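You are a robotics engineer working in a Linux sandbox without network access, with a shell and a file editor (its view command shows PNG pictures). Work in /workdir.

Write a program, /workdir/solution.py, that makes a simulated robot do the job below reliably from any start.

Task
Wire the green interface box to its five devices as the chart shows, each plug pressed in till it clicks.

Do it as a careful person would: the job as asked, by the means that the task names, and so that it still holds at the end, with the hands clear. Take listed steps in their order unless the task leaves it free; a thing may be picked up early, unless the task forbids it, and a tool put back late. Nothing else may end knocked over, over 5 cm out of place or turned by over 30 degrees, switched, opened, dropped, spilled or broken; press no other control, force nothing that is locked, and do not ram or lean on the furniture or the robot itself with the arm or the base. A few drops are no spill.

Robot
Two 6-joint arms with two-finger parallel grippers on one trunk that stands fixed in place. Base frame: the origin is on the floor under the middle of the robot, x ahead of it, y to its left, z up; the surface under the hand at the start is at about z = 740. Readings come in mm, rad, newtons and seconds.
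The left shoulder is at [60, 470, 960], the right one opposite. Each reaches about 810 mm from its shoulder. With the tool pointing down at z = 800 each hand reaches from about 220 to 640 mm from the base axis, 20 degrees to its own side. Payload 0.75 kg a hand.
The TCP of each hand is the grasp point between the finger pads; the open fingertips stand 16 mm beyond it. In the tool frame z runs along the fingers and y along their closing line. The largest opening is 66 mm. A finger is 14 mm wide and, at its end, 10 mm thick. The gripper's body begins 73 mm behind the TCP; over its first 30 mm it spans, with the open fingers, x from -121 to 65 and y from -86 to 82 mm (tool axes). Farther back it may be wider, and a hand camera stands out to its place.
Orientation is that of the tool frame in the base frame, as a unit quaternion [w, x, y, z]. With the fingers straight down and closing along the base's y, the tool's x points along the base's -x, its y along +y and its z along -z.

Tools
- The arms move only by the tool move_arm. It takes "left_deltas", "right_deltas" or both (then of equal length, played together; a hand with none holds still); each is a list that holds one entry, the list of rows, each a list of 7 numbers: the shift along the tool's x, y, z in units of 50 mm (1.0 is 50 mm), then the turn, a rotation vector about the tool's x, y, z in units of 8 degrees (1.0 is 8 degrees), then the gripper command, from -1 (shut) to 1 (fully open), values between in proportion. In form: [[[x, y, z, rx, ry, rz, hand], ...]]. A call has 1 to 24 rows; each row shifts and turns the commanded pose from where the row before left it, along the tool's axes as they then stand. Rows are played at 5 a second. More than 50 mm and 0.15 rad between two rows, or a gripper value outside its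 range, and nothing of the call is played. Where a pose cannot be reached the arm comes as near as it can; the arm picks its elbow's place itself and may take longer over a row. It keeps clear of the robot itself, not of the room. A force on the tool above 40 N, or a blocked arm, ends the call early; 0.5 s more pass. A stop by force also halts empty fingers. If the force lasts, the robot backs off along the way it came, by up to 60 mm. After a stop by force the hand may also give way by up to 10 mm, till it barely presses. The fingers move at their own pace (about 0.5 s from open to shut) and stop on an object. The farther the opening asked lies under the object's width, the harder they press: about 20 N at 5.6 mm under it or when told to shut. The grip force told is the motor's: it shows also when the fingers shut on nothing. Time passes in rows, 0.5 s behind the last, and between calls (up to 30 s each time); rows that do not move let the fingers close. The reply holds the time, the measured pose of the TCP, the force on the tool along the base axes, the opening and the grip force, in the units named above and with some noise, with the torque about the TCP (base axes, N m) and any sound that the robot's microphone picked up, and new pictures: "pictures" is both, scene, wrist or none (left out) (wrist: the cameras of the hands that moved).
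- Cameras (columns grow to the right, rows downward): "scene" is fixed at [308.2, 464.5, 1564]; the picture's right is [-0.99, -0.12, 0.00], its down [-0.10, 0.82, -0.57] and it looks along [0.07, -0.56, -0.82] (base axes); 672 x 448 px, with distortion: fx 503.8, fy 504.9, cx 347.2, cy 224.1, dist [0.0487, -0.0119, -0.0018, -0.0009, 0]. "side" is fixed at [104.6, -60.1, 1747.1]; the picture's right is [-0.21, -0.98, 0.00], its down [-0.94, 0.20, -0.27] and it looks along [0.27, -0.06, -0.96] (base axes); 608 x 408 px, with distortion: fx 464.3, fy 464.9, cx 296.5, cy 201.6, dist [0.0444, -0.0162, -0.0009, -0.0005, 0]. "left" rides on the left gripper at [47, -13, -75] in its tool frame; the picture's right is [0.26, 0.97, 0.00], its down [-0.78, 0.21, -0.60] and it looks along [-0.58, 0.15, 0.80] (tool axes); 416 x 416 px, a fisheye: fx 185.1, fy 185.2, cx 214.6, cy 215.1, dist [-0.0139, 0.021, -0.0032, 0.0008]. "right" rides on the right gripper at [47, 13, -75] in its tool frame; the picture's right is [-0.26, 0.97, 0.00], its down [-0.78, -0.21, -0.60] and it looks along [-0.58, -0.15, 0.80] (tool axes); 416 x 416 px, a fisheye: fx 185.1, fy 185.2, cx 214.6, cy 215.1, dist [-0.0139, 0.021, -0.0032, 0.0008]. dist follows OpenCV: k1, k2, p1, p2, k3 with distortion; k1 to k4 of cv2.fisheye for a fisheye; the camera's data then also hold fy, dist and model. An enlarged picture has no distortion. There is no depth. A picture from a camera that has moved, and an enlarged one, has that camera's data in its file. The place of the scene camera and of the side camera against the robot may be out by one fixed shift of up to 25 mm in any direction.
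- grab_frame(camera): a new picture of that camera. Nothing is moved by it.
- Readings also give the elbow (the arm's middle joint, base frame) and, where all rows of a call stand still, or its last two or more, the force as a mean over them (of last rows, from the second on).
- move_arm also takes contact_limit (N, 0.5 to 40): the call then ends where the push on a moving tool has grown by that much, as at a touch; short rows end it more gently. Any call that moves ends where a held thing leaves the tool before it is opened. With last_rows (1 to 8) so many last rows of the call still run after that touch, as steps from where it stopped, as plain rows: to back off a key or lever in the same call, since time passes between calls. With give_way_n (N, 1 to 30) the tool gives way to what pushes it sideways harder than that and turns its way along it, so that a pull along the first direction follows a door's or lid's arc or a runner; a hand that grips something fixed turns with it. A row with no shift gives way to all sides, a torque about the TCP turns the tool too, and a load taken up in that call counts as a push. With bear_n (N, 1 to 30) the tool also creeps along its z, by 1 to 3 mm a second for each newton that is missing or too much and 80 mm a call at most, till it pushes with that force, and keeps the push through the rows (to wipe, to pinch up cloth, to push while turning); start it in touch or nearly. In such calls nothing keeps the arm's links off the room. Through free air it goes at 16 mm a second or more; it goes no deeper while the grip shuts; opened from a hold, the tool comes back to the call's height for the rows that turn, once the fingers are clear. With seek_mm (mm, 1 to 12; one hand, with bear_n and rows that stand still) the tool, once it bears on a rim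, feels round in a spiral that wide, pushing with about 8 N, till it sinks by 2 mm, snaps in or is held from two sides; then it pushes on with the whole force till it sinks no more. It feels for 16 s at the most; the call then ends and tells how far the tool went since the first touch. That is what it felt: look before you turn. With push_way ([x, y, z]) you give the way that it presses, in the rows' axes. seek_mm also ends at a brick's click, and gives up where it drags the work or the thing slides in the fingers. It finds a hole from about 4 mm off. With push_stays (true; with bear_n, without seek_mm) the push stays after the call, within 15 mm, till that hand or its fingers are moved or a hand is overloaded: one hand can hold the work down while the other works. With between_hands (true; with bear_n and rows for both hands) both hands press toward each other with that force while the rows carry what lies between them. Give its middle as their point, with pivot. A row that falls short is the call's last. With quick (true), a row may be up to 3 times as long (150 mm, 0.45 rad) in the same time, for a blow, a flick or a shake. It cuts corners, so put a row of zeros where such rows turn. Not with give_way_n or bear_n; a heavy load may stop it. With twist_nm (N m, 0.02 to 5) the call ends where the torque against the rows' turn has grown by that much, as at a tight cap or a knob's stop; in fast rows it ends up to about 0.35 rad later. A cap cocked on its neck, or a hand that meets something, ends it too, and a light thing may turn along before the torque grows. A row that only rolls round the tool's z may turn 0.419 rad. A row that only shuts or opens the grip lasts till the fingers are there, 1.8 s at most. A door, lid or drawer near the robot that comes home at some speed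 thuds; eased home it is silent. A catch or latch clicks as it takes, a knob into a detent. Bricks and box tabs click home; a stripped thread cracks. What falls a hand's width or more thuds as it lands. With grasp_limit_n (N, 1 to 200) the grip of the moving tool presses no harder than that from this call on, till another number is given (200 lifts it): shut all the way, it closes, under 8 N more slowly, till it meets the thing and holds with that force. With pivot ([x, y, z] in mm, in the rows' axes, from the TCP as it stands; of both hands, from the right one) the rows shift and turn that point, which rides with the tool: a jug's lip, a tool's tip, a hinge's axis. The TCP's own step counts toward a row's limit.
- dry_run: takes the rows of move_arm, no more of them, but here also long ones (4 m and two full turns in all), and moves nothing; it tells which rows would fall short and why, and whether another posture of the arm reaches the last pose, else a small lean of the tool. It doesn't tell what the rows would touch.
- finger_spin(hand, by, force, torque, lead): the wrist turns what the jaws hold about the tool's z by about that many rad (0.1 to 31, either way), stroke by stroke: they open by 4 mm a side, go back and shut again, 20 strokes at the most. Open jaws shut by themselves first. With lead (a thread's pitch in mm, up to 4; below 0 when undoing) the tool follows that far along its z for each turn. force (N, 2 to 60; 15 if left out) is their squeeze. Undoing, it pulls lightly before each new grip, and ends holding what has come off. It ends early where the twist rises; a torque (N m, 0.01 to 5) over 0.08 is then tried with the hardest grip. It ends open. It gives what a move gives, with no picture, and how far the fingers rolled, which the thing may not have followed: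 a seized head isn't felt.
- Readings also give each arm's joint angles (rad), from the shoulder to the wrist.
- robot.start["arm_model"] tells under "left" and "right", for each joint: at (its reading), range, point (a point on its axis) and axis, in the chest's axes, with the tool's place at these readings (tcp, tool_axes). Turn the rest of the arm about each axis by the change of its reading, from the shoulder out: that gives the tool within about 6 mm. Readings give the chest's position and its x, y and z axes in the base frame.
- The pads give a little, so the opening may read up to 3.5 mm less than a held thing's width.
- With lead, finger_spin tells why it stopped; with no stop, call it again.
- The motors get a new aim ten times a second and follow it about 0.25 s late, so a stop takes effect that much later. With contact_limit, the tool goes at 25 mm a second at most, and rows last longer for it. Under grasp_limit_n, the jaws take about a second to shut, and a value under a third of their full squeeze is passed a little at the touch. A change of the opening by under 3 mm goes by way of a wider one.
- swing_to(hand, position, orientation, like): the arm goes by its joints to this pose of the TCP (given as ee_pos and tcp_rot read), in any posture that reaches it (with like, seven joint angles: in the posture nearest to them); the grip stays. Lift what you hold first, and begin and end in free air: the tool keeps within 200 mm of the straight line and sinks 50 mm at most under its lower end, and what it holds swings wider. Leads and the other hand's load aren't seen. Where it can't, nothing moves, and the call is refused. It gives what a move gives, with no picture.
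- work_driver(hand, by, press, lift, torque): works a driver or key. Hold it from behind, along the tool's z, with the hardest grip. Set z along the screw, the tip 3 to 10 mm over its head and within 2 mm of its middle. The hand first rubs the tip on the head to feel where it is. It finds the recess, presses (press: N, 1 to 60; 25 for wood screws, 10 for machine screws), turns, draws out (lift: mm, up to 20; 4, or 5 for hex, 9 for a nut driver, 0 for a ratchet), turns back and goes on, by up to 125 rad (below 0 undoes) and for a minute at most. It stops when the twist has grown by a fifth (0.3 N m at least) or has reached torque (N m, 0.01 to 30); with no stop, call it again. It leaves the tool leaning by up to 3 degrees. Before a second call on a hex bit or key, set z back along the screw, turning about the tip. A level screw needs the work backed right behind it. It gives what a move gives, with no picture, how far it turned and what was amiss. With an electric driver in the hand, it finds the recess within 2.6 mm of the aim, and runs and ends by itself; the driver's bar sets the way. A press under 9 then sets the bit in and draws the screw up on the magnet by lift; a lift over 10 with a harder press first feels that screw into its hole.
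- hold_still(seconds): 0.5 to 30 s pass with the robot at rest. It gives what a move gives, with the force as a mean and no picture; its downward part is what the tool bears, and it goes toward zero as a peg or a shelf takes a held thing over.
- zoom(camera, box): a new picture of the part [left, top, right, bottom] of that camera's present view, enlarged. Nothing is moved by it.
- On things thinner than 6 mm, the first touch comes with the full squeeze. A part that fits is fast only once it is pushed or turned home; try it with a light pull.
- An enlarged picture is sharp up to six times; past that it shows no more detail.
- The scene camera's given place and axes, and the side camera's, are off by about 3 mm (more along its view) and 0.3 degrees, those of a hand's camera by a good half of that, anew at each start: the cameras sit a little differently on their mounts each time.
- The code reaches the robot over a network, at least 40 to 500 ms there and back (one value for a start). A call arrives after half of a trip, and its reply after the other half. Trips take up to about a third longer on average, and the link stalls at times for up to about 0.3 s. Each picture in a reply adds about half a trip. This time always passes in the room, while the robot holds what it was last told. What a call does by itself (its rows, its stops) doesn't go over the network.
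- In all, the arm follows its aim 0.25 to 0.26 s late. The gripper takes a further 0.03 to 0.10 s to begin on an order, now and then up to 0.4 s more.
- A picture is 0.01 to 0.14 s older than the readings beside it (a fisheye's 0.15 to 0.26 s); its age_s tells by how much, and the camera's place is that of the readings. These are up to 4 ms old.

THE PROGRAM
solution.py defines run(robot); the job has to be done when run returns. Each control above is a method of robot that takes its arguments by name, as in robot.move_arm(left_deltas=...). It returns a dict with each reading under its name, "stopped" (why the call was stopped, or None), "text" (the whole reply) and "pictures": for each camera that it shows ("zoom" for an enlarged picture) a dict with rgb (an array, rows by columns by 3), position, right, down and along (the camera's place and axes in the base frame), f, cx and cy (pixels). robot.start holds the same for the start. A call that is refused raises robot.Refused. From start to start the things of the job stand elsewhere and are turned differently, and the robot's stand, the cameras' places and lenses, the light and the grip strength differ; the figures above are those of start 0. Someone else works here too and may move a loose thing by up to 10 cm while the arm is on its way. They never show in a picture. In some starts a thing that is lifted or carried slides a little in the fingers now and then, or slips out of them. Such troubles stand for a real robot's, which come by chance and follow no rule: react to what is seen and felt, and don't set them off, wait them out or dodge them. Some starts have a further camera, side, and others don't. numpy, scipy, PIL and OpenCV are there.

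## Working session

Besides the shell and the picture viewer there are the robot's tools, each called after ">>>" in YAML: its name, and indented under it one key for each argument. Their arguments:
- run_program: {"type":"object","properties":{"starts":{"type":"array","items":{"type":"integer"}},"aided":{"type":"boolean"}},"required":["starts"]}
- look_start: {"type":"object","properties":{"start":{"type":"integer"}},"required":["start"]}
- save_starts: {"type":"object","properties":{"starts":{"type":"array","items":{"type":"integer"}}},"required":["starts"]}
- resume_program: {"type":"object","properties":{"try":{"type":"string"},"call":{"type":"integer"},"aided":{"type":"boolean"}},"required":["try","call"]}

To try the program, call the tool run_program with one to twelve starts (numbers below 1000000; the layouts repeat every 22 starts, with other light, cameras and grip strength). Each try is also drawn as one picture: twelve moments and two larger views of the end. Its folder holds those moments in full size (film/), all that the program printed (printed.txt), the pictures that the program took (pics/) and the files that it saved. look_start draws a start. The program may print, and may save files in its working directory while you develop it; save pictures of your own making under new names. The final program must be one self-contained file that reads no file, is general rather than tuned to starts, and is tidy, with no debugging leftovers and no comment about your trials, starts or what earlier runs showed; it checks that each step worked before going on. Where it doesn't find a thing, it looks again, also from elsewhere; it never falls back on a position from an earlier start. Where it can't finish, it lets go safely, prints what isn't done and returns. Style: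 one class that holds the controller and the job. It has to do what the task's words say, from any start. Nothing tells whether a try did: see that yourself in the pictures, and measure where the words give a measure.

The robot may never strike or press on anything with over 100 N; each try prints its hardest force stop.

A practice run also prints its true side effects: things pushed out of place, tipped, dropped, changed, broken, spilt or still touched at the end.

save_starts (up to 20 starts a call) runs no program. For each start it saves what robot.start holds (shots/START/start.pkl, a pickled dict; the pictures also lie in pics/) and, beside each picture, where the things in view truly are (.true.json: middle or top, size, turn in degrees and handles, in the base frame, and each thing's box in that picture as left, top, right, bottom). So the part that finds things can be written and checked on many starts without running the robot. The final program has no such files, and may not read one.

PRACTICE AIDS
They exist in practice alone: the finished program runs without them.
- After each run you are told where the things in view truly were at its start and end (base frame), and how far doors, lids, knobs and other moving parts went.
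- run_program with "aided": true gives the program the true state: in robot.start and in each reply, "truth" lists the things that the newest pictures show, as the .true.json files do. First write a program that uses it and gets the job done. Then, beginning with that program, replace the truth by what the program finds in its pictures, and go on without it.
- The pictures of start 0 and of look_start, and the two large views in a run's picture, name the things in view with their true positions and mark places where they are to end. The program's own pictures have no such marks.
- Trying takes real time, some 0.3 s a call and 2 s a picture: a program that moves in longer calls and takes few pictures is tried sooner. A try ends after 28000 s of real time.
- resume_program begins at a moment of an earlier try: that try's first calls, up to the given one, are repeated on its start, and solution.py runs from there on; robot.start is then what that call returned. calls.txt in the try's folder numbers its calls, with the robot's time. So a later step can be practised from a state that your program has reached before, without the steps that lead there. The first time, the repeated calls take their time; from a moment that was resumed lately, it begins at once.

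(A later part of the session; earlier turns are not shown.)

View /workdir/out/a.png

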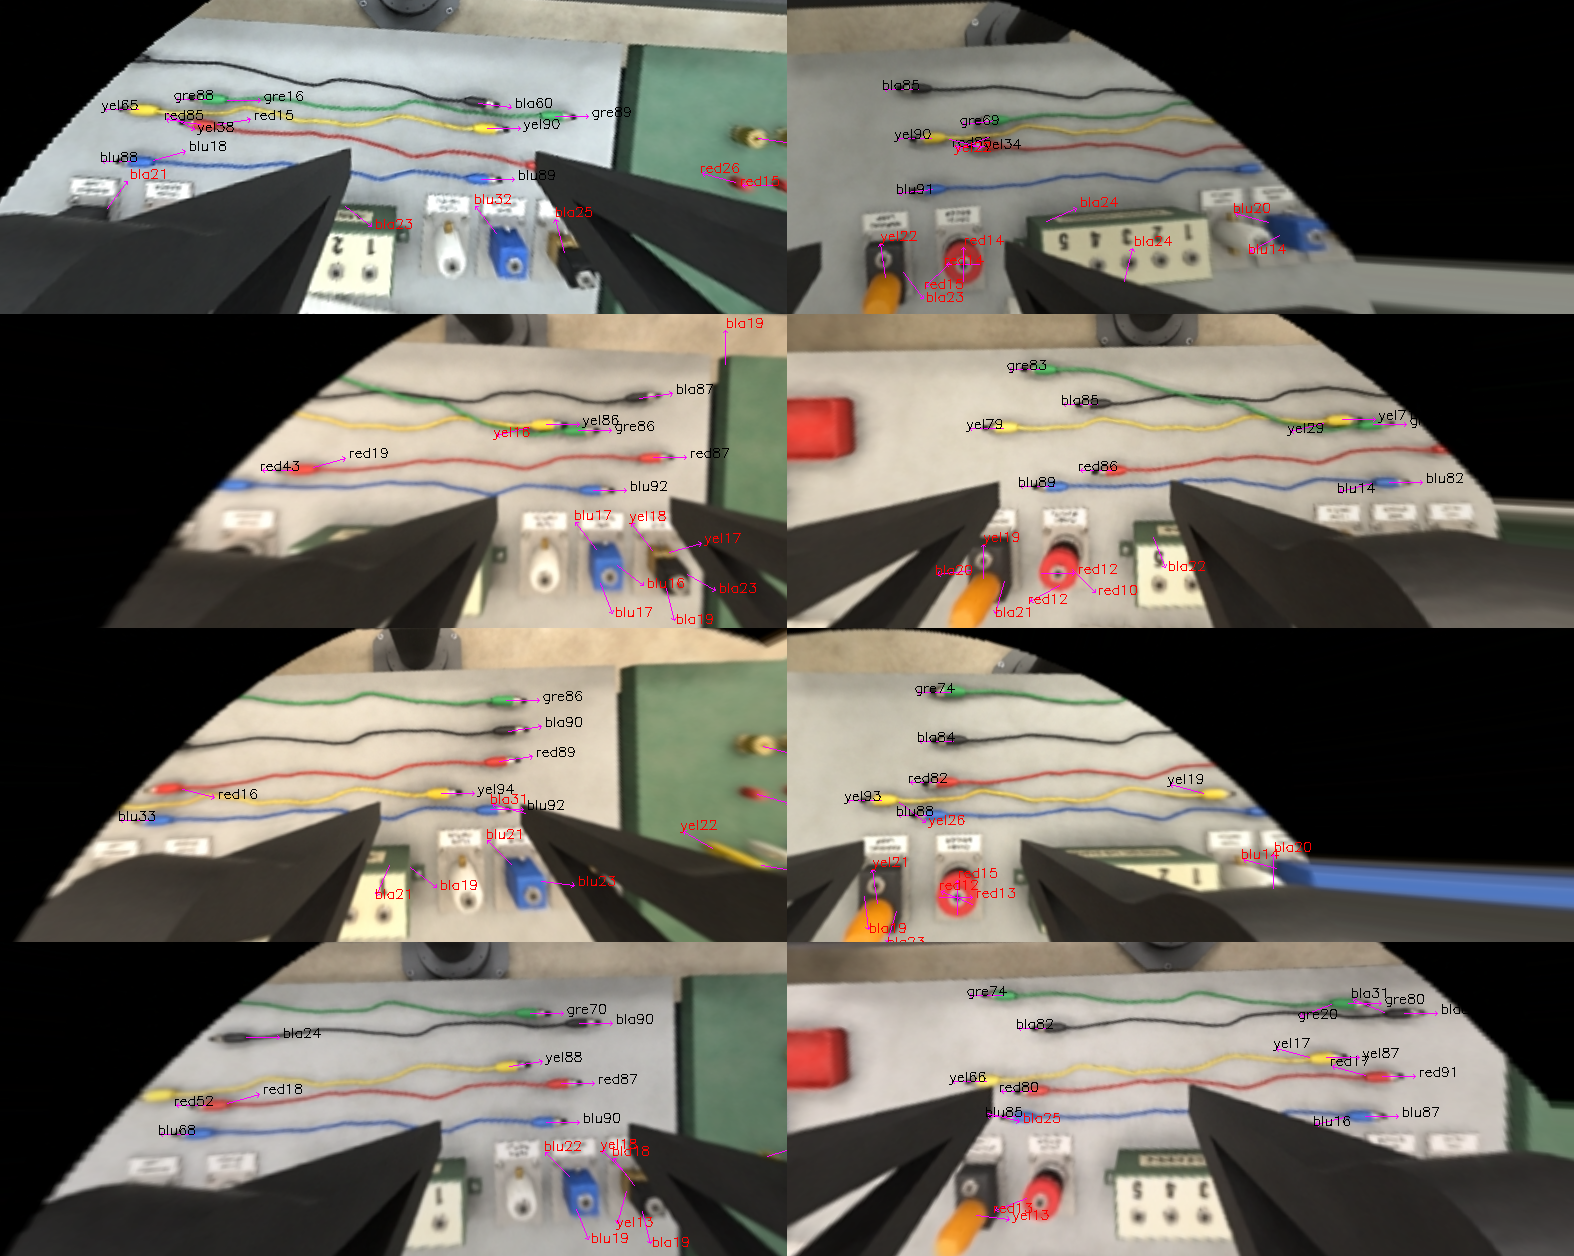

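```bash
cd /workdir; ls; ls dev runs; wc -l dev/*.py; cat dev/base.py
```

```text
dev
out
pics
runs
shots
solution.py
start0
dev:
__pycache__
base.py
det.py
fit.py
fit2.py
last.py
mont.py
t1.py
t2.py
t3.py
t4.py
t5.py
tri.py

runs:
002_start1
004_start0
005_start0
006_start0
007_start0
007_start1
008_start0
009_start0
010_start0
011_start0
011_start1
012_start0
   90 dev/base.py
   64 dev/det.py
   93 dev/fit.py
  102 dev/fit2.py
    9 dev/last.py
   14 dev/mont.py
   29 dev/t1.py
   19 dev/t2.py
   14 dev/t3.py
   18 dev/t4.py
   12 dev/t5.py
   17 dev/tri.py
  481 total
import numpy as np, pickle, time, cv2
from scipy.spatial.transform import Rotation as Rot
UP=np.array([0,0,1.])
def unit(v): v=np.asarray(v,float); return v/np.linalg.norm(v)
def rotv(v): return Rot.from_rotvec(v).as_matrix()
def logr(R): return Rot.from_matrix(R).as_rotvec()
def Rz(a): return rotv([0,0,a])
def Ry(a): return rotv([0,a,0])
def pose(R,p):
    T=np.eye(4);T[:3,:3]=R;T[:3,3]=p;return T
inv=np.linalg.inv
def q2R(q): return Rot.from_quat(np.r_[q[1:],q[0]]).as_matrix()
def R2q(R): q=Rot.from_matrix(R).as_quat(); return [float(q[3]),*map(float,q[:3])]
SIDE={'left':-1,'right':1}
def fk(h,q):
    s=SIDE[h]; A=Rz(s*q[0]); sh=np.array([60,-470*s,960.])
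    el=sh+A@Ry(q[1])@[60,0,300.]; F=A@Ry(q[1]+q[3]); w=el+F@[0,0,300.]
    R=F@Rz(s*q[4])@Ry(q[5])@Rz(s*q[6]); return pose(R,w+R@[0,0,199.7])
def ik(h,T):
    s=SIDE[h]; w=T[:3,3]-199.7*T[:3,2]-[60,-470*s,960.]
    D=np.linalg.norm(w); a=np.hypot(60,300);o=np.arctan2(60,300)
    if D>a+300: return []
    q1=np.arctan2(w[1],w[0]); e=np.arccos((D*D-a*a-300**2)/(2*a*300))
    u=np.arctan2(np.hypot(*w[:2]),w[2])-np.arctan2(300*np.sin(e),a+300*np.cos(e))
    M=(Rz(q1)@Ry(u+e)).T@T[:3,:3]; out=[]
    for f in (1,-1):
        out.append(np.array([s*q1,u-o,0,e+o,s*np.arctan2(f*M[1,2],f*M[0,2]),f*np.arccos(M[2,2]),s*np.arctan2(f*M[2,1],-f*M[2,0])]))
    return out
def grasp_R(d,a):
    d=unit([d[0],d[1],0]); z=-UP*np.cos(a)+d*np.sin(a); x=d*np.cos(a)+UP*np.sin(a)
    return np.c_[x,np.cross(z,x),z]
def insert_R(yaw,a):
    f=np.array([np.cos(yaw),np.sin(yaw),0]); z=f*np.cos(a)-UP*np.sin(a); x=-UP*np.cos(a)-f*np.sin(a)
    return np.c_[x,np.cross(z,x),z]
def Tof(r,h): return pose(q2R(r[h+'_tcp_rot']),r[h+'_ee_pos'])
class B:
    def __init__(s,robot):
        s.robot=robot; s.r=robot.start; s.log=[]; s.cmd={h:s.T(h) for h in SIDE}; s.grip={h:1. for h in SIDE}; s.n=0
    def T(s,h): return Tof(s.r,h)
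    def call(s,name,**k):
        r=getattr(s.robot,name)(**k); s.n+=1
        if 'left_ee_pos' in r: s.r=r
        s.log.append(dict(n=s.n,name=name,k=k,r={a:b for a,b in r.items()},state={a:b for a,b in s.r.items() if a not in('pictures','truth')},cmd={h:s.cmd[h].copy() for h in SIDE}))
        return r
    def show(s,h,tag=''):
        r=s.r;E=inv(s.cmd[h])@s.T(h)
        extra=[l for l in r['text'].split('\n') if not l.startswith(('left','right','chest','clock'))]
        print(s.n,tag,'p',r[h+'_ee_pos'],'err',(s.T(h)[:3,3]-s.cmd[h][:3,3]).round(1),np.degrees(logr(E[:3,:3])).round(1),'F',r[h+'_contact_force'],'w',r[h+'_gripper_width'],r[h+'_finger_force'],r['stopped'] or '',*extra)
    def swing(s,h,T,like=None):
        s.cmd[h]=T.copy()
        k=dict(like=list(map(float,like))) if like is not None else {}
        return s.call('swing_to',hand=h,position=T[:3,3].tolist(),orientation=R2q(T[:3,:3]),**k)
    def move(s,h,T,step=30,turn=0.12,grip=None,rest=0,**k):
        if grip is not None: s.grip[h]=grip
        A=s.cmd[h]; w=logr(A[:3,:3].T@T[:3,:3]); d=T[:3,3]-A[:3,3]
        n=int(max(1,np.ceil(np.linalg.norm(d)/step),np.ceil(np.linalg.norm(w)/turn)))
        rows=[]
        for i in range(n):
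            R=A[:3,:3]@rotv(w*i/n)
            rows.append([*map(float,R.T@d/n/50),*map(float,np.degrees(w/n)/8),s.grip[h]])
        rows+=[[0,0,0,0,0,0,s.grip[h]]]*rest
        s.cmd[h]=T.copy()
        for i in range(0,len(rows),24):
            r=s.call('move_arm',**{h+'_deltas':[rows[i:i+24]]},**k)
            if r['stopped']: break
        return r
    def shift(s,h,d,**k): return s.move(h,pose(np.eye(3),d)@s.cmd[h],**k)
    def settle(s,h,T,n=3,tol=1):
        for i in range(n):
            M=s.T(h); d=T[:3,3]-M[:3,3]
            if np.linalg.norm(d)<tol: break
            C=s.cmd[h]; s.move(h,pose(T[:3,:3]@M[:3,:3].T@C[:3,:3],C[:3,3]+d)); s.show(h,'settle')
    def zoom(s,cam,c,half): return s.call('zoom',camera=cam,box=[c[0]-half,c[1]-half,c[0]+half,c[1]+half])['pictures']['zoom']
    def save(s): pickle.dump(s.log,open('log.pkl','wb'))
def project(c,P):
    P=np.asarray(P,float)-c['position']; x,y,z=P@c['right'],P@c['down'],P@c['along']
    if c.get('model')=='fisheye':
        r=np.hypot(x,y)+1e-9;t=np.arctan2(r,z);k=c['dist'];td=t*(1+k[0]*t**2+k[1]*t**4+k[2]*t**6+k[3]*t**8);x,y=x*td/r,y*td/r
    else:
        x,y=x/z,y/z
        if 'dist' in c:
            k=c['dist'];r2=x*x+y*y;g=1+k[0]*r2+k[1]*r2*r2+k[4]*r2**3
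            x,y=x*g+2*k[2]*x*y+k[3]*(r2+2*x*x),y*g+k[2]*(r2+2*y*y)+2*k[3]*x*y
    return np.stack([c['cx']+c['f']*x,c['cy']+c.get('fy',c['f'])*y],-1)
def resume(b,run,n):
    L=pickle.load(open(f'/workdir/runs/{run}/log.pkl','rb')); e=[l for l in L if l['n']==n][0]
    b.cmd=e['cmd']; b.n=n; b.r=e['state']
    for h in SIDE:
        for l in L:
            if l['n']<=n and h+'_deltas' in l['k'] and l['name']=='move_arm': b.grip[h]=l['k'][h+'_deltas'][0][-1][6]
```

```bash
cd /workdir; cat dev/fit2.py; cat dev/det.py; cat solution.py
```

```text
from fit import *
TINT={'red':(1,-.5,-.5),'yellow':(.5,.5,-1),'blue':(-.8,-.2,1),'green':(-.7,1,-.3),'black':(-.33,-.33,-.33)}
DARK=(-.33,-.33,-.33); ANY=(0,0,0)
def plug_edges(tip,axis,eye,colour,D=PD):
    """points, tangents, and the colour direction that rises to the edge's left (zeros: any)"""
    nose,sN,sC,rC,rB,sB,rT,sT=D; tint=np.array(TINT[colour]); dark=np.array(DARK); no=np.zeros(3)
    a,u,v=frame(axis,eye-tip); dist=(eye-tip)@u; P=[];T=[];K=[]
    for s0,s1,r0,r1,n,key in ((1.5,sN-1.5,nose,nose,10,dark),(sN+1,sC-1,rC,rC,6,no),(sC+2,sB-1,rB,rB,8,tint),(sB,sT,rB,rT,6,tint)):
        k=(np.arange(n)+.5)/n; s=s0+(s1-s0)*k; r=r0+(r1-r0)*k
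        c=np.clip((r0+(r1-r0)*(-(eye-tip)@a-s0)/(s1-s0))/dist,-.9,.9)
        for g in (1,-1):
            w=u*c+g*v*np.sqrt(1-c*c); P.append(tip-np.outer(s,a)+np.outer(r,w)); T.append(np.tile(g*unit(-a*(s1-s0)+w*(r1-r0)),(n,1))); K+=[key]*n
    for s,r,t,key in ((0,nose-.7,np.linspace(-1.1,1.1,6),dark),(sN,rC-.3,np.linspace(-.45,.45,6),-dark),(sN,rC-.3,[-1.15,-.95,-.75,.75,.95,1.15],no),(sC,rC,np.linspace(-1.2,1.2,14),tint),(sT,rT,np.linspace(-1.1,1.1,4),no)):
        p,t=arc(tip-s*a,u,v,r,t); P.append(p);T.append(t);K+=[key]*len(p)
    return np.vstack(P),np.vstack(T),np.array(K)
def ring_edges(c,n,eye,D=RD):
    ro,ri,h=D; a,u,v=frame(n,eye-c); t=np.arange(36)*np.pi/18
    parts=[arc(c,u,v,ro,t),arc(c,u,v,ri,t[::2]),arc(c-h*a,u,v,ro,np.linspace(-1.3,1.3,14))]
    return np.vstack([p for p,_ in parts]),np.vstack([t for _,t in parts]),np.array([ANY]*36+[DARK]*18+[ANY]*14)
class Edges:
    def __init__(s,pic): s.pic=pic; s.img=np.sqrt(pic['rgb'].astype(np.float32)+12); s.g={}
    def grad(s,blur):
        if blur not in s.g:
            b=cv2.GaussianBlur(s.img,(0,0),blur); s.g[blur]=[cv2.Sobel(b,cv2.CV_32F,i,1-i,borderType=cv2.BORDER_REPLICATE)*(2.5*np.hypot(blur,.7)/8) for i in (1,0)]
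        return s.g[blur]
    def step(s,uv,n,K,blur):
        gx,gy=s.grad(blur); g=sample(gx,uv)*n[...,:1].astype(np.float32)+sample(gy,uv)*n[...,1:].astype(np.float32)
        free=~K.any(-1); r=np.where(free,np.sqrt((g*g).mean(-1)),(g*K.astype(np.float32)).sum(-1))
        h,w=s.img.shape[:2]
        return np.maximum(r,0)*((uv[...,0]>1)&(uv[...,1]>1)&(uv[...,0]<w-2)&(uv[...,1]<h-2))
    def lin(s,model,x):
        P,T,K=model(x); uv,n,t=normals(s.pic,P,T)
        J=np.stack([(project(s.pic,model(x+d)[0])-uv)/1e-2 for d in np.eye(len(x))*1e-2])
        return uv,-n,t,K,J
    def search(s,model,sigma,keep=4,count=3000):
        sigma=np.array(sigma,float); rng=np.random.default_rng(0); uv,n,t,K,J=s.lin(model,0*sigma)
        Jn=(J*n).sum(2); H=Jn@Jn.T/len(uv); X=rng.normal(size=(count,len(sigma)))*sigma
        for blur in (4,2,1.2):
            if blur<4:
                C=inv(H/(1.2*blur)**2+np.diag((.6*sigma)**-2)); X=np.repeat(X,40,0); X[np.arange(len(X))%40>0]+=rng.multivariate_normal(0*sigma,C,len(X)*39//40)
            r=s.step(uv+np.tensordot(X,J,1),n,K,blur); score=(r/(r+.8)).mean(1)-.004*((X/sigma)**2).sum(1)
            X=X[np.argsort(-score)[:40]]
        out=[]
        for x in X:
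            if len(out)<keep and all((x-o)@H@(x-o)>4 for o in out): out.append(x)
        return out
    def refine(s,model,x,sigma,reaches=(4,3,2,2)):
        sigma=np.array(sigma,float); j=None
        for reach in reaches:
            uv,n,t,K,J=s.lin(model,x); J=(J*n).sum(2).T; d=np.arange(-reach-.5,reach+.6,.5); j=np.arange(len(uv))
            g=sum(s.step(uv+n*d[:,None,None]+k*t,n,K,.8) for k in (-1.5,0,1.5)).T/3
            sc=((g[:,1:-1]>=g[:,2:])&(g[:,1:-1]>g[:,:-2]))*np.sqrt(g[:,1:-1])*np.exp(-.5*(d[1:-1]/(.8*reach))**2); i=sc.argmax(1)+1
            a,b,c=g[j,i-1],g[j,i],g[j,i+1]; ok=sc.max(1)>0
            off=d[i]+ok*.25*(a-c)/np.minimum(a-2*b+c,-1e-6); w=ok*np.clip((b-.15)/.7,0,1); dx=0*x
            for k in (.6,.4,.3,.3):
                W=w/(1+((off-J@dx)/(k*reach))**2)**2/.7**2
                H=J.T@(J*W[:,None])+np.diag(sigma**-2); dx=np.linalg.solve(H,J.T@(W*off)-x/sigma**2)
            x=x+dx
        return x,float(np.mean(w*np.exp(-.5*((off-J@dx)/.8)**2))),inv(H)
    def fit(s,model,sigma,**k):
        return max((s.refine(model,x,sigma) for x in s.search(model,sigma,**k)),key=lambda r:r[1]-.002*((r[0]/sigma)**2).sum())
def plug_in_hand(E,T,tip,ax,colour,sig=(2.5,1,2.5,4,1.5)):
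    R,p=T[:3,:3],T[:3,3]; e=E.pic['position']
    def state(x):
        a=rotv(np.radians([0,x[3],0])+np.radians(x[4])*np.cross(ax,[0,1,0]))@ax
        return tip-26*ax+x[:3]+26*a,a
    def model(x): t,a=state(x); return plug_edges(p+R@t,R@a,e,colour)
    x,q,C=E.fit(model,np.array(sig,float)); return *state(x),q,model(x)[0],np.sqrt(np.diag(C))
def ring_fit(E,c,n,sig=(3,3,3,1.5,1.5)):
    e=E.pic['position']; state=lambda x:(c+x[:3],unit(n+[x[3]/57.3,x[4]/57.3,0]))
    model=lambda x: ring_edges(*state(x),e)
    x,q,C=E.fit(model,np.array(sig,float)); return *state(x),q,model(x)[0],np.sqrt(np.diag(C))
def joints(b,h):
    """joint angles refined so that they give the TCP position as read"""
    q=np.array(b.r[h+'_joint angles']); return q
LEVER=np.array([600,600,1,450,150,220,40.])
class Fine:
    def __init__(s,b,h): s.b,s.h=b,h; s.E={}
    def now(s):
        b,h=s.b,s.h; q=np.array(b.r[h+'_joint angles']); F=fk(h,q); return q,b.T(h)[:3,3]-F[:3,3]
    def go(s,T,n=1,learn=True,rest=0):
        b,h=s.b,s.h; q,off=s.now()
        t=near(h,pose(T[:3,:3],T[:3,3]-off),q); c=near(h,b.cmd[h],q); e=c-q; d=t-q; sg=np.sign(d); act=abs(d)*LEVER>.25
        edge=np.array([s.E.get((j,sg[j]),sag(h,q)[j]+.75*sg[j]*FR[j]) for j in range(7)])
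        e1=np.where(act&(sg*edge>sg*e),edge,e); c1=np.where(act,t+e1,c)
        rows=[]; A=b.cmd[h]
        for k in range(1,n+1):
            C=fk(h,np.where(act,q+e1+d*k/n,c)); D=inv(A)@C; A=C
            rows.append([*map(float,D[:3,3]/50),*map(float,np.degrees(logr(D[:3,:3]))/8),b.grip[h]])
        b.cmd[h]=C; b.call('move_arm',**{h+'_deltas':[rows+[[0]*6+[b.grip[h]]]*rest]})
        q1,_=s.now()
        for j in range(7):
            if act[j] and learn: s.E[j,sg[j]]=(c1-q1)[j]
        f=lambda v:np.delete(v,2)*1e3
        print('   want',f(d).round(0),'got',f(q1-q).round(0),'lag',f(c1-q1).round(0),'miss',(b.T(h)[:3,3]-T[:3,3]).round(1))
def jac(h,q):
    A=fk(h,q); J=np.zeros((6,7))
    for j in (0,1,3,4,5,6):
        Bm=fk(h,q+np.eye(7)[j]*1e-5); J[:3,j]=(Bm[:3,3]-A[:3,3])/1e-5; J[3:,j]=logr(Bm[:3,:3]@A[:3,:3].T)/1e-5
    return J
def torque(r,h):
    J=jac(h,np.array(r[h+'_joint angles'])); return J[:3].T@r[h+'_contact_force']/1e3+J[3:].T@r[h+'_moment']
from fit2 import *
import json
BENCH=740.
HUE={'red':2,'yellow':48,'green':135,'blue':218}
def ramp(v,a,b): return np.clip((v-a)/(b-a),0,1)
def top_view(pic,z,xs,ys):
    """rows follow x, columns follow y"""
    P=np.stack(np.broadcast_arrays(xs[:,None],ys[None],z),-1); uv=project(pic,P)
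    d=P-pic['position']; h,w=pic['rgb'].shape[:2]
    seen=(d@pic['along']>.47*np.linalg.norm(d,axis=2))&(uv[...,0]>0)&(uv[...,1]>0)&(uv[...,0]<w-1)&(uv[...,1]<h-1)
    return sample(pic['rgb'].astype(np.float32),uv),seen
def bench_grey(img,seen):
    px=img[seen]; v=px.mean(1); px=px[(v>.6*np.percentile(v,90))&(px.min(1)>.6*px.max(1))]
    return np.median(px,0)
def colour_maps(img,grey):
    hsv=cv2.cvtColor(((img+4)/(grey+4)).astype(np.float32),cv2.COLOR_RGB2HSV); h,s,v=np.moveaxis(hsv,2,0)
    m={c:ramp(abs((h-a+180)%360-180),*((22,13) if c in('red','yellow') else (38,24)))*ramp(s,.2,.45)*ramp(v,.15,.3) for c,a in HUE.items()}
    m['black']=ramp(v,.72,.45)*np.maximum(ramp(s,.5,.3),ramp(v,.3,.15))
    return m,hsv
def find_plugs(pic,colours,step=1.5,area=(170,640,-620,560)):
    xs=np.arange(area[0],area[1],step); ys=np.arange(area[2],area[3],step)
    img,seen=top_view(pic,BENCH+7.5,xs,ys); m,hsv=colour_maps(img,bench_grey(img,seen)); out=[]
    dark=ramp(hsv[...,2],.85,.5); free=1-dark
    pad=int(45/step)
    def blurred(a,s): return cv2.copyMakeBorder(cv2.GaussianBlur((a*seen).astype(np.float32),(0,0),s/step),pad,pad,pad,pad,cv2.BORDER_CONSTANT)
    near_=np.linalg.norm(np.stack(np.broadcast_arrays(xs[:,None],ys[None],BENCH),-1)-pic['position'],axis=2)
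    nose=blurred(ramp(hsv[...,2],.85,.5)*np.maximum(ramp(hsv[...,1],.6,.4),ramp(hsv[...,2],.35,.2)),1.2)
    for c in colours:
        body=blurred(m[c],1.2); off=blurred(1-m[c],1.2)
        fat=cv2.blur(m[c]*seen,(int(12/step),)*2); I,J=np.nonzero(fat>.6)
        if not len(I): continue
        A=np.radians(np.arange(0,360,7.5)); D=np.c_[np.cos(A),np.sin(A)]; N=np.c_[-np.sin(A),np.cos(A)]
        def at(a,pts):
            return np.mean([a[pad+I[:,None]+np.rint((s*D[:,0]+t*N[:,0])/step).astype(int),pad+J[:,None]+np.rint((s*D[:,1]+t*N[:,1])/step).astype(int)] for s,t in pts],0)
        fill=at(body,[(s,t) for s in(-9,-3,3,8) for t in(-4.5,0,4.5)])
        flank=np.minimum(at(off,[(s,12) for s in(-12,-4,4,11)]),at(off,[(s,-12) for s in(-12,-4,4,11)]))
        collar=at(off,[(16,-3),(16,0),(16,3)])*(1-.5*at(nose,[(16,-3),(16,0),(16,3)]))
        tip=at(nose,[(25,0),(27,0),(29,0)]); beyond=1-at(nose,[(39,0),(28,10),(28,-10)])
        tail=at(body,[(-15,0),(-24,0)])
        score=fill*flank*collar*(.25+.75*tip)*(.4+.6*beyond)*(.5+.5*tail)
        best=score.max(1); k=score.argmax(1)
        for _ in range(4):
            i=best.argmax()
            if best[i]<.1: break
            out.append((c,float(best[i]),np.array([xs[I[i]],ys[J[i]],BENCH+7.5]),np.r_[D[k[i]],0]))
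            best[np.hypot(I-I[i],J-J[i])*step<25]=0
    return out,img,xs,ys
if __name__=='__main__':
    from mont import mont
    np.set_printoptions(precision=0,suppress=True,linewidth=200); ims=[];tp=[];fp=[]
    for s in range(26):
        d=pickle.load(open(f'/workdir/shots/{s}/start.pkl','rb'))
        th=[t for c in d['pictures'] for t in json.load(open(f'/workdir/shots/{s}/pics/000_{c}.true.json'))['things'] if t['name'].endswith('plug')]
        for h in SIDE:
            t0=time.time(); out,img,xs,ys=find_plugs(d['pictures'][h],list(TINT)); im=np.ascontiguousarray(img[...,::-1].astype(np.uint8)); errs=[]
            for c,sc,p,a in out:
                e=min((p+5.5*a-t['centre'] for t in th if t['name'].startswith(c)),key=np.linalg.norm); ok=np.linalg.norm(e)<50 and abs(a[1])>.8
                (tp if ok else fp).append((round(sc,2),c,s,h)); 
                if ok and sc>.3: errs.append(e[:2])
                f=lambda p:(int((p[1]-ys[0])/1.5),int((p[0]-xs[0])/1.5)); cv2.arrowedLine(im,f(p),f(p+50*a),(255,0,255),1); cv2.putText(im,f'{c[:3]}{sc*100:.0f}',f(p+55*a),0,.45,(0,0,0) if ok else (0,0,255),1)
            print(s,h[0],len(errs),np.mean(errs,0) if errs else '',end='; ')
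            ims.append(im)
    print(time.time()-t0); print('TP',np.histogram([t[0] for t in tp],np.arange(0,1.1,.1))[0]); print('FP',sorted(fp)[::-1][:25])
    mont(ims[:8],2,'/workdir/out/a.png')
import sys; sys.path.insert(0,'/workdir/dev')
from fit2 import *
np.set_printoptions(precision=2,suppress=True,linewidth=200)
def run(robot):
    b=B(robot); h='left'; resume(b,'010_start0',52)
    tip=np.array([32.2,-.5,17.9]); ax=unit([.94,0,.34]); c=np.array([559,-29.8,798.7]); n=unit([-.007,-.024,1])
    def look():
        nonlocal tip,ax
        pic=b.zoom(h,(225,160),55); T=b.T(h); R,p=T[:3,:3],T[:3,3]; E=Edges(pic)
        tip,ax,q,_,_=plug_in_hand(E,T,tip,ax,'red')
        c2,n2,q2,_,_=ring_fit(E,c,n,(1,1,1,.5,.5)); print('  plug',tip,ax,round(q,2),'ring',c2,round(q2,2),'rel',p+R@tip-c2,np.degrees(np.cross(R@ax,-n)))
    p0=b.T(h)[:3,3]+[-.5,0,0]
    for i in range(14):
        d=(p0-b.T(h)[:3,3])*[1,1,0]+[-1,.3,-3]
        r=b.shift(h,d); b.show(h)
        if i%3==2: look()
        if 'click' in r['text']: break
    look(); print(r['text'][-300:], [k for k in r if not k.startswith(('left','right'))])
    b.shift(h,[0,0,0],grip=-.1,rest=3); b.show(h); look()
    b.save()
```

```bash
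cd /workdir; cat dev/fit.py; cat dev/mont.py dev/last.py; cat runs/012_start0/printed.txt | head -60; ls runs/012_start0 runs/012_start0/pics; ls shots/0 shots/0/pics
```

```text
from base import *
def sample(img,uv):
    m=uv.astype(np.float32); sh=m.shape[:-1]; m=m.reshape(-1,sh[-1],2)
    return cv2.remap(img,m[...,0],m[...,1],cv2.INTER_LINEAR,borderMode=cv2.BORDER_REPLICATE).reshape(*sh,*img.shape[2:])
def tone(pic):
    return cv2.GaussianBlur(np.sqrt(pic['rgb'].astype(np.float32)+12),(0,0),0.8)
def frame(axis,toward):
    a=unit(axis); u=unit(toward-a*(toward@a)); return a,u,np.cross(a,u)
def arc(c,u,v,r,t):
    t=np.asarray(t)[:,None]; return c+r*(u*np.cos(t)+v*np.sin(t)), v*np.cos(t)-u*np.sin(t)
def plug_outline(tip,axis,eye,D):
    nose,sN,sC,rC,rB,sB,rT,sT=D
    a,u,v=frame(axis,eye-tip); dist=(eye-tip)@u; P=[];T=[]
    for s0,s1,r0,r1,n in ((1.8,sN-1.5,nose,nose,8),(sN+1,sC-1,rC,rC,7),(sC+2,sB-1,rB,rB,8),(sB,sT,rB,rT,6)):
        k=(np.arange(n)+.5)/n; s=s0+(s1-s0)*k; r=r0+(r1-r0)*k
        c=np.clip((r0+(r1-r0)*(-(eye-tip)@a-s0)/(s1-s0))/dist,-.9,.9)
        for g in (1,-1):
            w=u*c+g*v*np.sqrt(1-c*c); P.append(tip-np.outer(s,a)+np.outer(r,w)); T.append(np.tile(g*unit(-a*(s1-s0)+w*(r1-r0)),(n,1)))
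    for s,r,n in ((0,nose-.7,6),(sN,rC,14),(sC,rC,14),(sT,rT,5)):
        t=np.linspace(-1.15,1.15,n)
        if s==0 and (eye-tip)@a>0: t=t+np.pi
        p,t=arc(tip-s*a,u,v,r,t); P.append(p);T.append(t)
    return np.vstack(P),np.vstack(T)
def ring_outline(c,n,eye,D):
    ro,ri,h=D; a,u,v=frame(n,eye-c); t=np.arange(32)*np.pi/16
    parts=[arc(c,u,v,ro,t),arc(c,u,v,ri,t[::2]),arc(c-h*a,u,v,ro,np.linspace(-1.2,1.2,12))]
    return np.vstack([p for p,_ in parts]),np.vstack([t for _,t in parts])
def normals(pic,P,T):
    uv=project(pic,P); t=project(pic,P+.2*T)-uv; t/=np.linalg.norm(t,axis=1,keepdims=True)+1e-9
    return uv,np.c_[t[:,1],-t[:,0]],t
def find_edges(img,uv,n,t,reach):
    s=np.arange(-reach-1,reach+1.01,.5)
    prof=sum(sample(img,uv[:,None]+n[:,None]*s[:,None]+k*t[:,None]) for k in (-1.5,0,1.5))/3
    g=np.linalg.norm(prof[:,2:]-prof[:,:-2],axis=2); s=s[1:-1]
    peak=(g[:,1:-1]>=g[:,2:])&(g[:,1:-1]>g[:,:-2])
    sc=peak*np.sqrt(g[:,1:-1])*np.exp(-.5*(s[1:-1]/(.7*reach))**2); i=sc.argmax(1)+1; j=np.arange(len(uv))
    a,b,c=g[j,i-1],g[j,i],g[j,i+1]
    off=s[i]+.25*(a-c)/np.minimum(a-2*b+c,-1e-6)*(sc.max(1)>0)
    inside=(uv>2).all(1)&(uv<np.array(img.shape[1::-1])-3).all(1)
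    return off,np.clip((b-.08)/.3,0,1)*inside*(sc.max(1)>0)
def fit_edges(views,x,sigma,x0=None,reaches=(8,6,4,3,2,2)):
    x=np.array(x,float); x0=x.copy() if x0 is None else x0; sigma=np.array(sigma,float)
    for reach in reaches:
        Js=[];rs=[];ws=[]
        for pic,img,model in views:
            uv,n,t=normals(pic,*model(x)); off,w=find_edges(img,uv,n,t,reach)
            Js.append(np.stack([((project(pic,model(x+d)[0])-uv)*n).sum(1)/1e-3 for d in np.eye(len(x))*1e-3],1)); rs.append(off);ws.append(w)
        J,off,w=np.vstack(Js),np.concatenate(rs),np.concatenate(ws); dx=np.zeros(len(x))
        for k in (.6,.4,.25,.25,.25):
            res=off-J@dx; W=w/(1+(res/(k*reach))**2)**2/.5**2
            H=J.T@(J*W[:,None])+np.diag(sigma**-2); dx=np.linalg.solve(H,J.T@(W*off)+(x0-x)/sigma**2)
        x=x+dx
    res=off-J@dx
    return x,res,w,np.sqrt(np.diag(inv(H)))
def draw(pic,P,scale=2,img=None,col=(0,255,0)):
    if img is None: img=cv2.resize(pic['rgb'][...,::-1],None,fx=scale,fy=scale,interpolation=cv2.INTER_CUBIC)
    for p in project(pic,P): cv2.circle(img,tuple(int(v) for v in ((p+.5)*scale-.5)*16),20,col,-1,cv2.LINE_AA,4)
    return img
def load(run): return {l['n']:l for l in pickle.load(open(f'/workdir/runs/{run}/log.pkl','rb'))}
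def unproject(c,uv):
    uv=np.asarray(uv,float); x=(uv[...,0]-c['cx'])/c['f']; y=(uv[...,1]-c['cy'])/c.get('fy',c['f'])
    d=c['along']+x[...,None]*c['right']+y[...,None]*c['down']; return d/np.linalg.norm(d,axis=-1,keepdims=True)
PD=np.array([4.15,11.2,22.2,7.5,7.35,42.5,4.2,53]); RD=np.array([10.9,4.6,2.8])
def near(h,T,q): return min(ik(h,T),key=lambda s:abs(s-q).sum())
FR=np.array([4.5,13,0,8.5,3,3,6])*1e-3
def sag(h,q):
    z=lambda q: fk(h,q)[2,3]
    g=np.array([(z(q+d)-z(q))/1e-4 for d in np.eye(7)*1e-4])
    return np.array([0,-.019,0,-.0055,g[4]*4e-5,g[5]*2e-5,0])
def servo(b,h,T,n=2,keep=False,**k):
    q=near(h,b.T(h),np.array(b.r[h+'_joint angles'])); c=near(h,b.cmd[h],q); t=near(h,T,q)
    e=c-q; d=t-q; goal=sag(h,t)+np.sign(d)*FR
    lo,hi=np.minimum(e,goal),np.maximum(e,goal)
    e1=np.clip(e+d*20,lo,hi)
    if keep: e1=e
    C=fk(h,t+e1); return b.move(h,C,step=max(1,np.linalg.norm(C[:3,3]-b.cmd[h][:3,3])/n+.01),**k)
def fit_plug(pic,tip,axis,sig=(2,2,2,4,4),reaches=(8,6,4,3,2,2)):
    e=pic['position']; a,u,v=frame(axis,e-tip)
    model=lambda x: plug_outline(tip+x[:3],a+(x[3]*u+x[4]*v)/57.3,e,PD)
    x,res,w,sd=fit_edges([(pic,tone(pic),model)],np.zeros(5),sig,reaches=reaches)
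    return tip+x[:3],unit(a+(x[3]*u+x[4]*v)/57.3),np.mean((abs(res)<.8)*w)
def fit_ring(pic,c,n=UP,sig=(5,5,5,3,3),search=12):
    e=pic['position']; img=tone(pic); best=None
    d,u,v=frame(c-e,UP); uv,nn,t=normals(pic,*ring_outline(c,n,e,RD))
    gx,gy=cv2.Sobel(img,cv2.CV_32F,1,0)/8,cv2.Sobel(img,cv2.CV_32F,0,1)/8
    g=np.arange(-search,search+.1,.4); D=(g[:,None,None]*u+g[None,:,None]*v).reshape(-1,3); sh=project(pic,c+D)-project(pic,c)
    p=uv[None]+sh[:,None]; s=np.minimum(np.linalg.norm(sample(gx,p)*nn[:,:1]+sample(gy,p)*nn[:,1:],axis=2),.5).mean(1)
    c=c+D[s.argmax()]
    model=lambda x: ring_outline(c+x[:3],n+[x[3]/57.3,x[4]/57.3,0],e,RD)
    x,res,w,sd=fit_edges([(pic,img,model)],np.zeros(5),sig,reaches=(6,4,3,2,2))
    return c+x[:3],unit(n+[x[3]/57.3,x[4]/57.3,0]),np.mean((abs(res)<.8)*w)
def align(a,b):
    w=np.cross(a,b); return rotv(w/max(np.linalg.norm(w),1e-9)*np.arctan2(np.linalg.norm(w),a@b))
import cv2,numpy as np,sys
def mont(ims,cols,out,scale=1,labels=None):
    ims=[cv2.imread(i) if isinstance(i,str) else i for i in ims]
    ims=[cv2.resize(i,None,fx=scale,fy=scale,interpolation=cv2.INTER_CUBIC if scale>1 else cv2.INTER_AREA) if scale!=1 else i.copy() for i in ims]
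    h=max(i.shape[0] for i in ims);w=max(i.shape[1] for i in ims)
    rows=(len(ims)+cols-1)//cols
    M=np.zeros((rows*h,cols*w,3),np.uint8)
    for k,i in enumerate(ims):
        if labels: cv2.putText(i,str(labels[k]),(4,16),0,0.55,(255,0,255),2)
        M[k//cols*h:k//cols*h+i.shape[0],k%cols*w:k%cols*w+i.shape[1]]=i
    cv2.imwrite(out,M)
if __name__=='__main__':
    import os
    mont(sys.argv[4:],int(sys.argv[2]),sys.argv[1],float(sys.argv[3]),[os.path.basename(s)[:-4] for s in sys.argv[4:]])
import sys,glob
sys.path.insert(0,'/workdir/dev')
from mont import mont
import os
run=sorted(glob.glob('/workdir/runs/*'))[-1] if len(sys.argv)<5 else glob.glob('/workdir/runs/'+sys.argv[4]+'*')[0]
fs=sorted(glob.glob(run+'/pics/*.png'))[-int(sys.argv[1]):]
import cv2
ims=[cv2.imread(f) for f in fs]; ims=[cv2.resize(i,None,fx=416/max(i.shape[:2]),fy=416/max(i.shape[:2]),interpolation=cv2.INTER_AREA) for i in ims]
mont(ims,int(sys.argv[2]),'/workdir/out/a.png',float(sys.argv[3]),[os.path.basename(s)[:-4] for s in fs]); print(run)
53  p [554.7, -28.2, 829.8] err [4.2 3.  1.8] [-0.4 -0.1  0.2] F [-1.5, 1.3, 9.2] w 14.1 19.7 
54  p [554.7, -28.1, 829.6] err [5.7 2.8 4.6] [-0.4 -0.4  0.1] F [-0.5, -0.7, 9.1] w 14.1 20.0 
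55  p [554.6, -27.9, 829.5] err [7.1 2.8 7.5] [-0.4 -0.6  0. ] F [2.4, -1.8, 8.8] w 14.1 20.1 
  plug [32.54 -0.44 17.31] [0.95 0.01 0.32] 0.65 ring [558.7  -29.61 798.71] 0.47 rel [ 0.87 -0.18 -5.69] [ 0.29 -0.88 -0.02]
57  p [554.3, -27.9, 829.1] err [ 8.2  2.8 10.1] [-0.6 -0.9  0.1] F [-1.2, 3.4, 11.4] w 14.1 20.2 
58  p [554.0, -27.8, 828.3] err [ 9.   2.9 12.3] [-0.6 -1.3 -0. ] F [-0.3, 2.3, 12.9] w 14.1 19.9 
59  p [553.9, -27.8, 827.8] err [ 9.7  3.  14.8] [-0.7 -1.4 -0.1] F [-2.5, 6.4, 14.7] w 14.1 20.4 
  plug [32.57 -0.24 17.62] [0.95 0.01 0.33] 0.62 ring [559.13 -29.88 798.25] 0.5 rel [ 0.51  0.11 -6.98] [ 0.48 -0.07  0.  ]
61  p [553.9, -27.8, 823.7] err [10.4  3.1 13.7] [-0.6 -1.4  0.1] F [-2.5, 5.6, 14.1] w 14.1 20.3  heard: snap
62  p [554.0, -27.8, 823.6] err [11.2  3.2 16.6] [-0.6 -1.7 -0.1] F [2.1, -0.2, 12.6] w 14.1 19.7 
63  p [554.0, -27.8, 823.5] err [12.   3.3 19.5] [-0.7 -1.9 -0.2] F [-0.2, 1.7, 13.7] w 14.1 20.1 
  plug [32.32 -0.48 17.47] [0.95 0.01 0.31] 0.42 ring [559.6  -29.57 798.08] 0.5 rel [  0.3   -0.55 -10.77] [ 0.59 -0.4  -0.01]
65  p [553.9, -27.8, 823.4] err [12.7  3.4 22.4] [-0.8 -2.2 -0.3] F [-0.8, 2.8, 15.4] w 14.1 19.4 
66  p [553.9, -27.8, 823.3] err [13.4  3.5 25.3] [-0.8 -2.5 -0.3] F [-1.8, 5.3, 18.3] w 14.1 20.2 
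67  p [554.4, -28.1, 823.0] err [14.6  3.3 28. ] [-1.  -2.6 -0.2] F [-7.8, 11.3, 21.2] w 14.2 20.1 
  plug [32.95 -0.41 15.59] [0.96 0.01 0.28] 0.46 ring [558.8  -29.62 798.04] 0.57 rel [  0.07  -0.17 -11.18] [-0.08 -1.6  -0.04]
69  p [554.6, -28.1, 822.8] err [16.   3.1 30.8] [-0.9 -3.  -0.5] F [-4.6, 7.8, 21.3] w 14.2 20.0 
70  p [554.7, -28.2, 822.6] err [17.5  2.8 33.6] [-0.9 -3.4 -0.6] F [-1.9, 5.1, 20.8] w 14.2 19.4 
  plug [32.61 -0.2  15.1 ] [0.96 0.02 0.27] 0.47 ring [558.69 -29.7  798.23] 0.74 rel [  0.61  -0.25 -11.23] [-0.1  -1.46 -0.04]
_finger_force: 0.0
right_joint angles: [-0.36, -0.307, 0.0, 2.108, 0.002, 1.36, -0.361]
right_elbow: [28.9, -456.9, 1264.7]
left joints allow a turn about the tool's z of: [5.236, -0.873]
chest position: [-0.5, 0.1, 960.2]
chest axes: [[1.0, 0.0, 0.0005], [0.0, 1.0, -0.0002], [-0.0005, 0.0002, 1.0]] ['stopped', 'text', 'clock', 'chest position', 'chest axes', 'pictures']
72  p [550.7, -27.5, 807.6] err [13.5  3.5 18.6] [-0.8 -2.1  0.1] F [3.7, -1.1, 13.1] w 29.5 0.1 
  plug [29.8   0.42 15.9 ] [0.97 0.02 0.25] 0.05 ring [557.92 -30.13 803.18] 0.06 rel [ -1.51   1.49 -28.85] [-1.32 -3.3  -0.09]
runs/012_start0:
calls.txt
film
film.png
log.pkl
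pics
printed.txt
solution.py

runs/012_start0/pics:
065_zoom.json
065_zoom.png
070_zoom.json
070_zoom.png
075_zoom.json
075_zoom.png
079_zoom.json
079_zoom.png
084_zoom.json
084_zoom.png
087_zoom.json
087_zoom.png
090_zoom.json
090_zoom.png
shots/0:
pics
start.pkl

shots/0/pics:
000_left.json
000_left.png
000_left.true.json
000_right.json
000_right.png
000_right.true.json
000_scene.json
000_scene.png
000_scene.true.json
000_side.json
000_side.png
000_side.true.json
```

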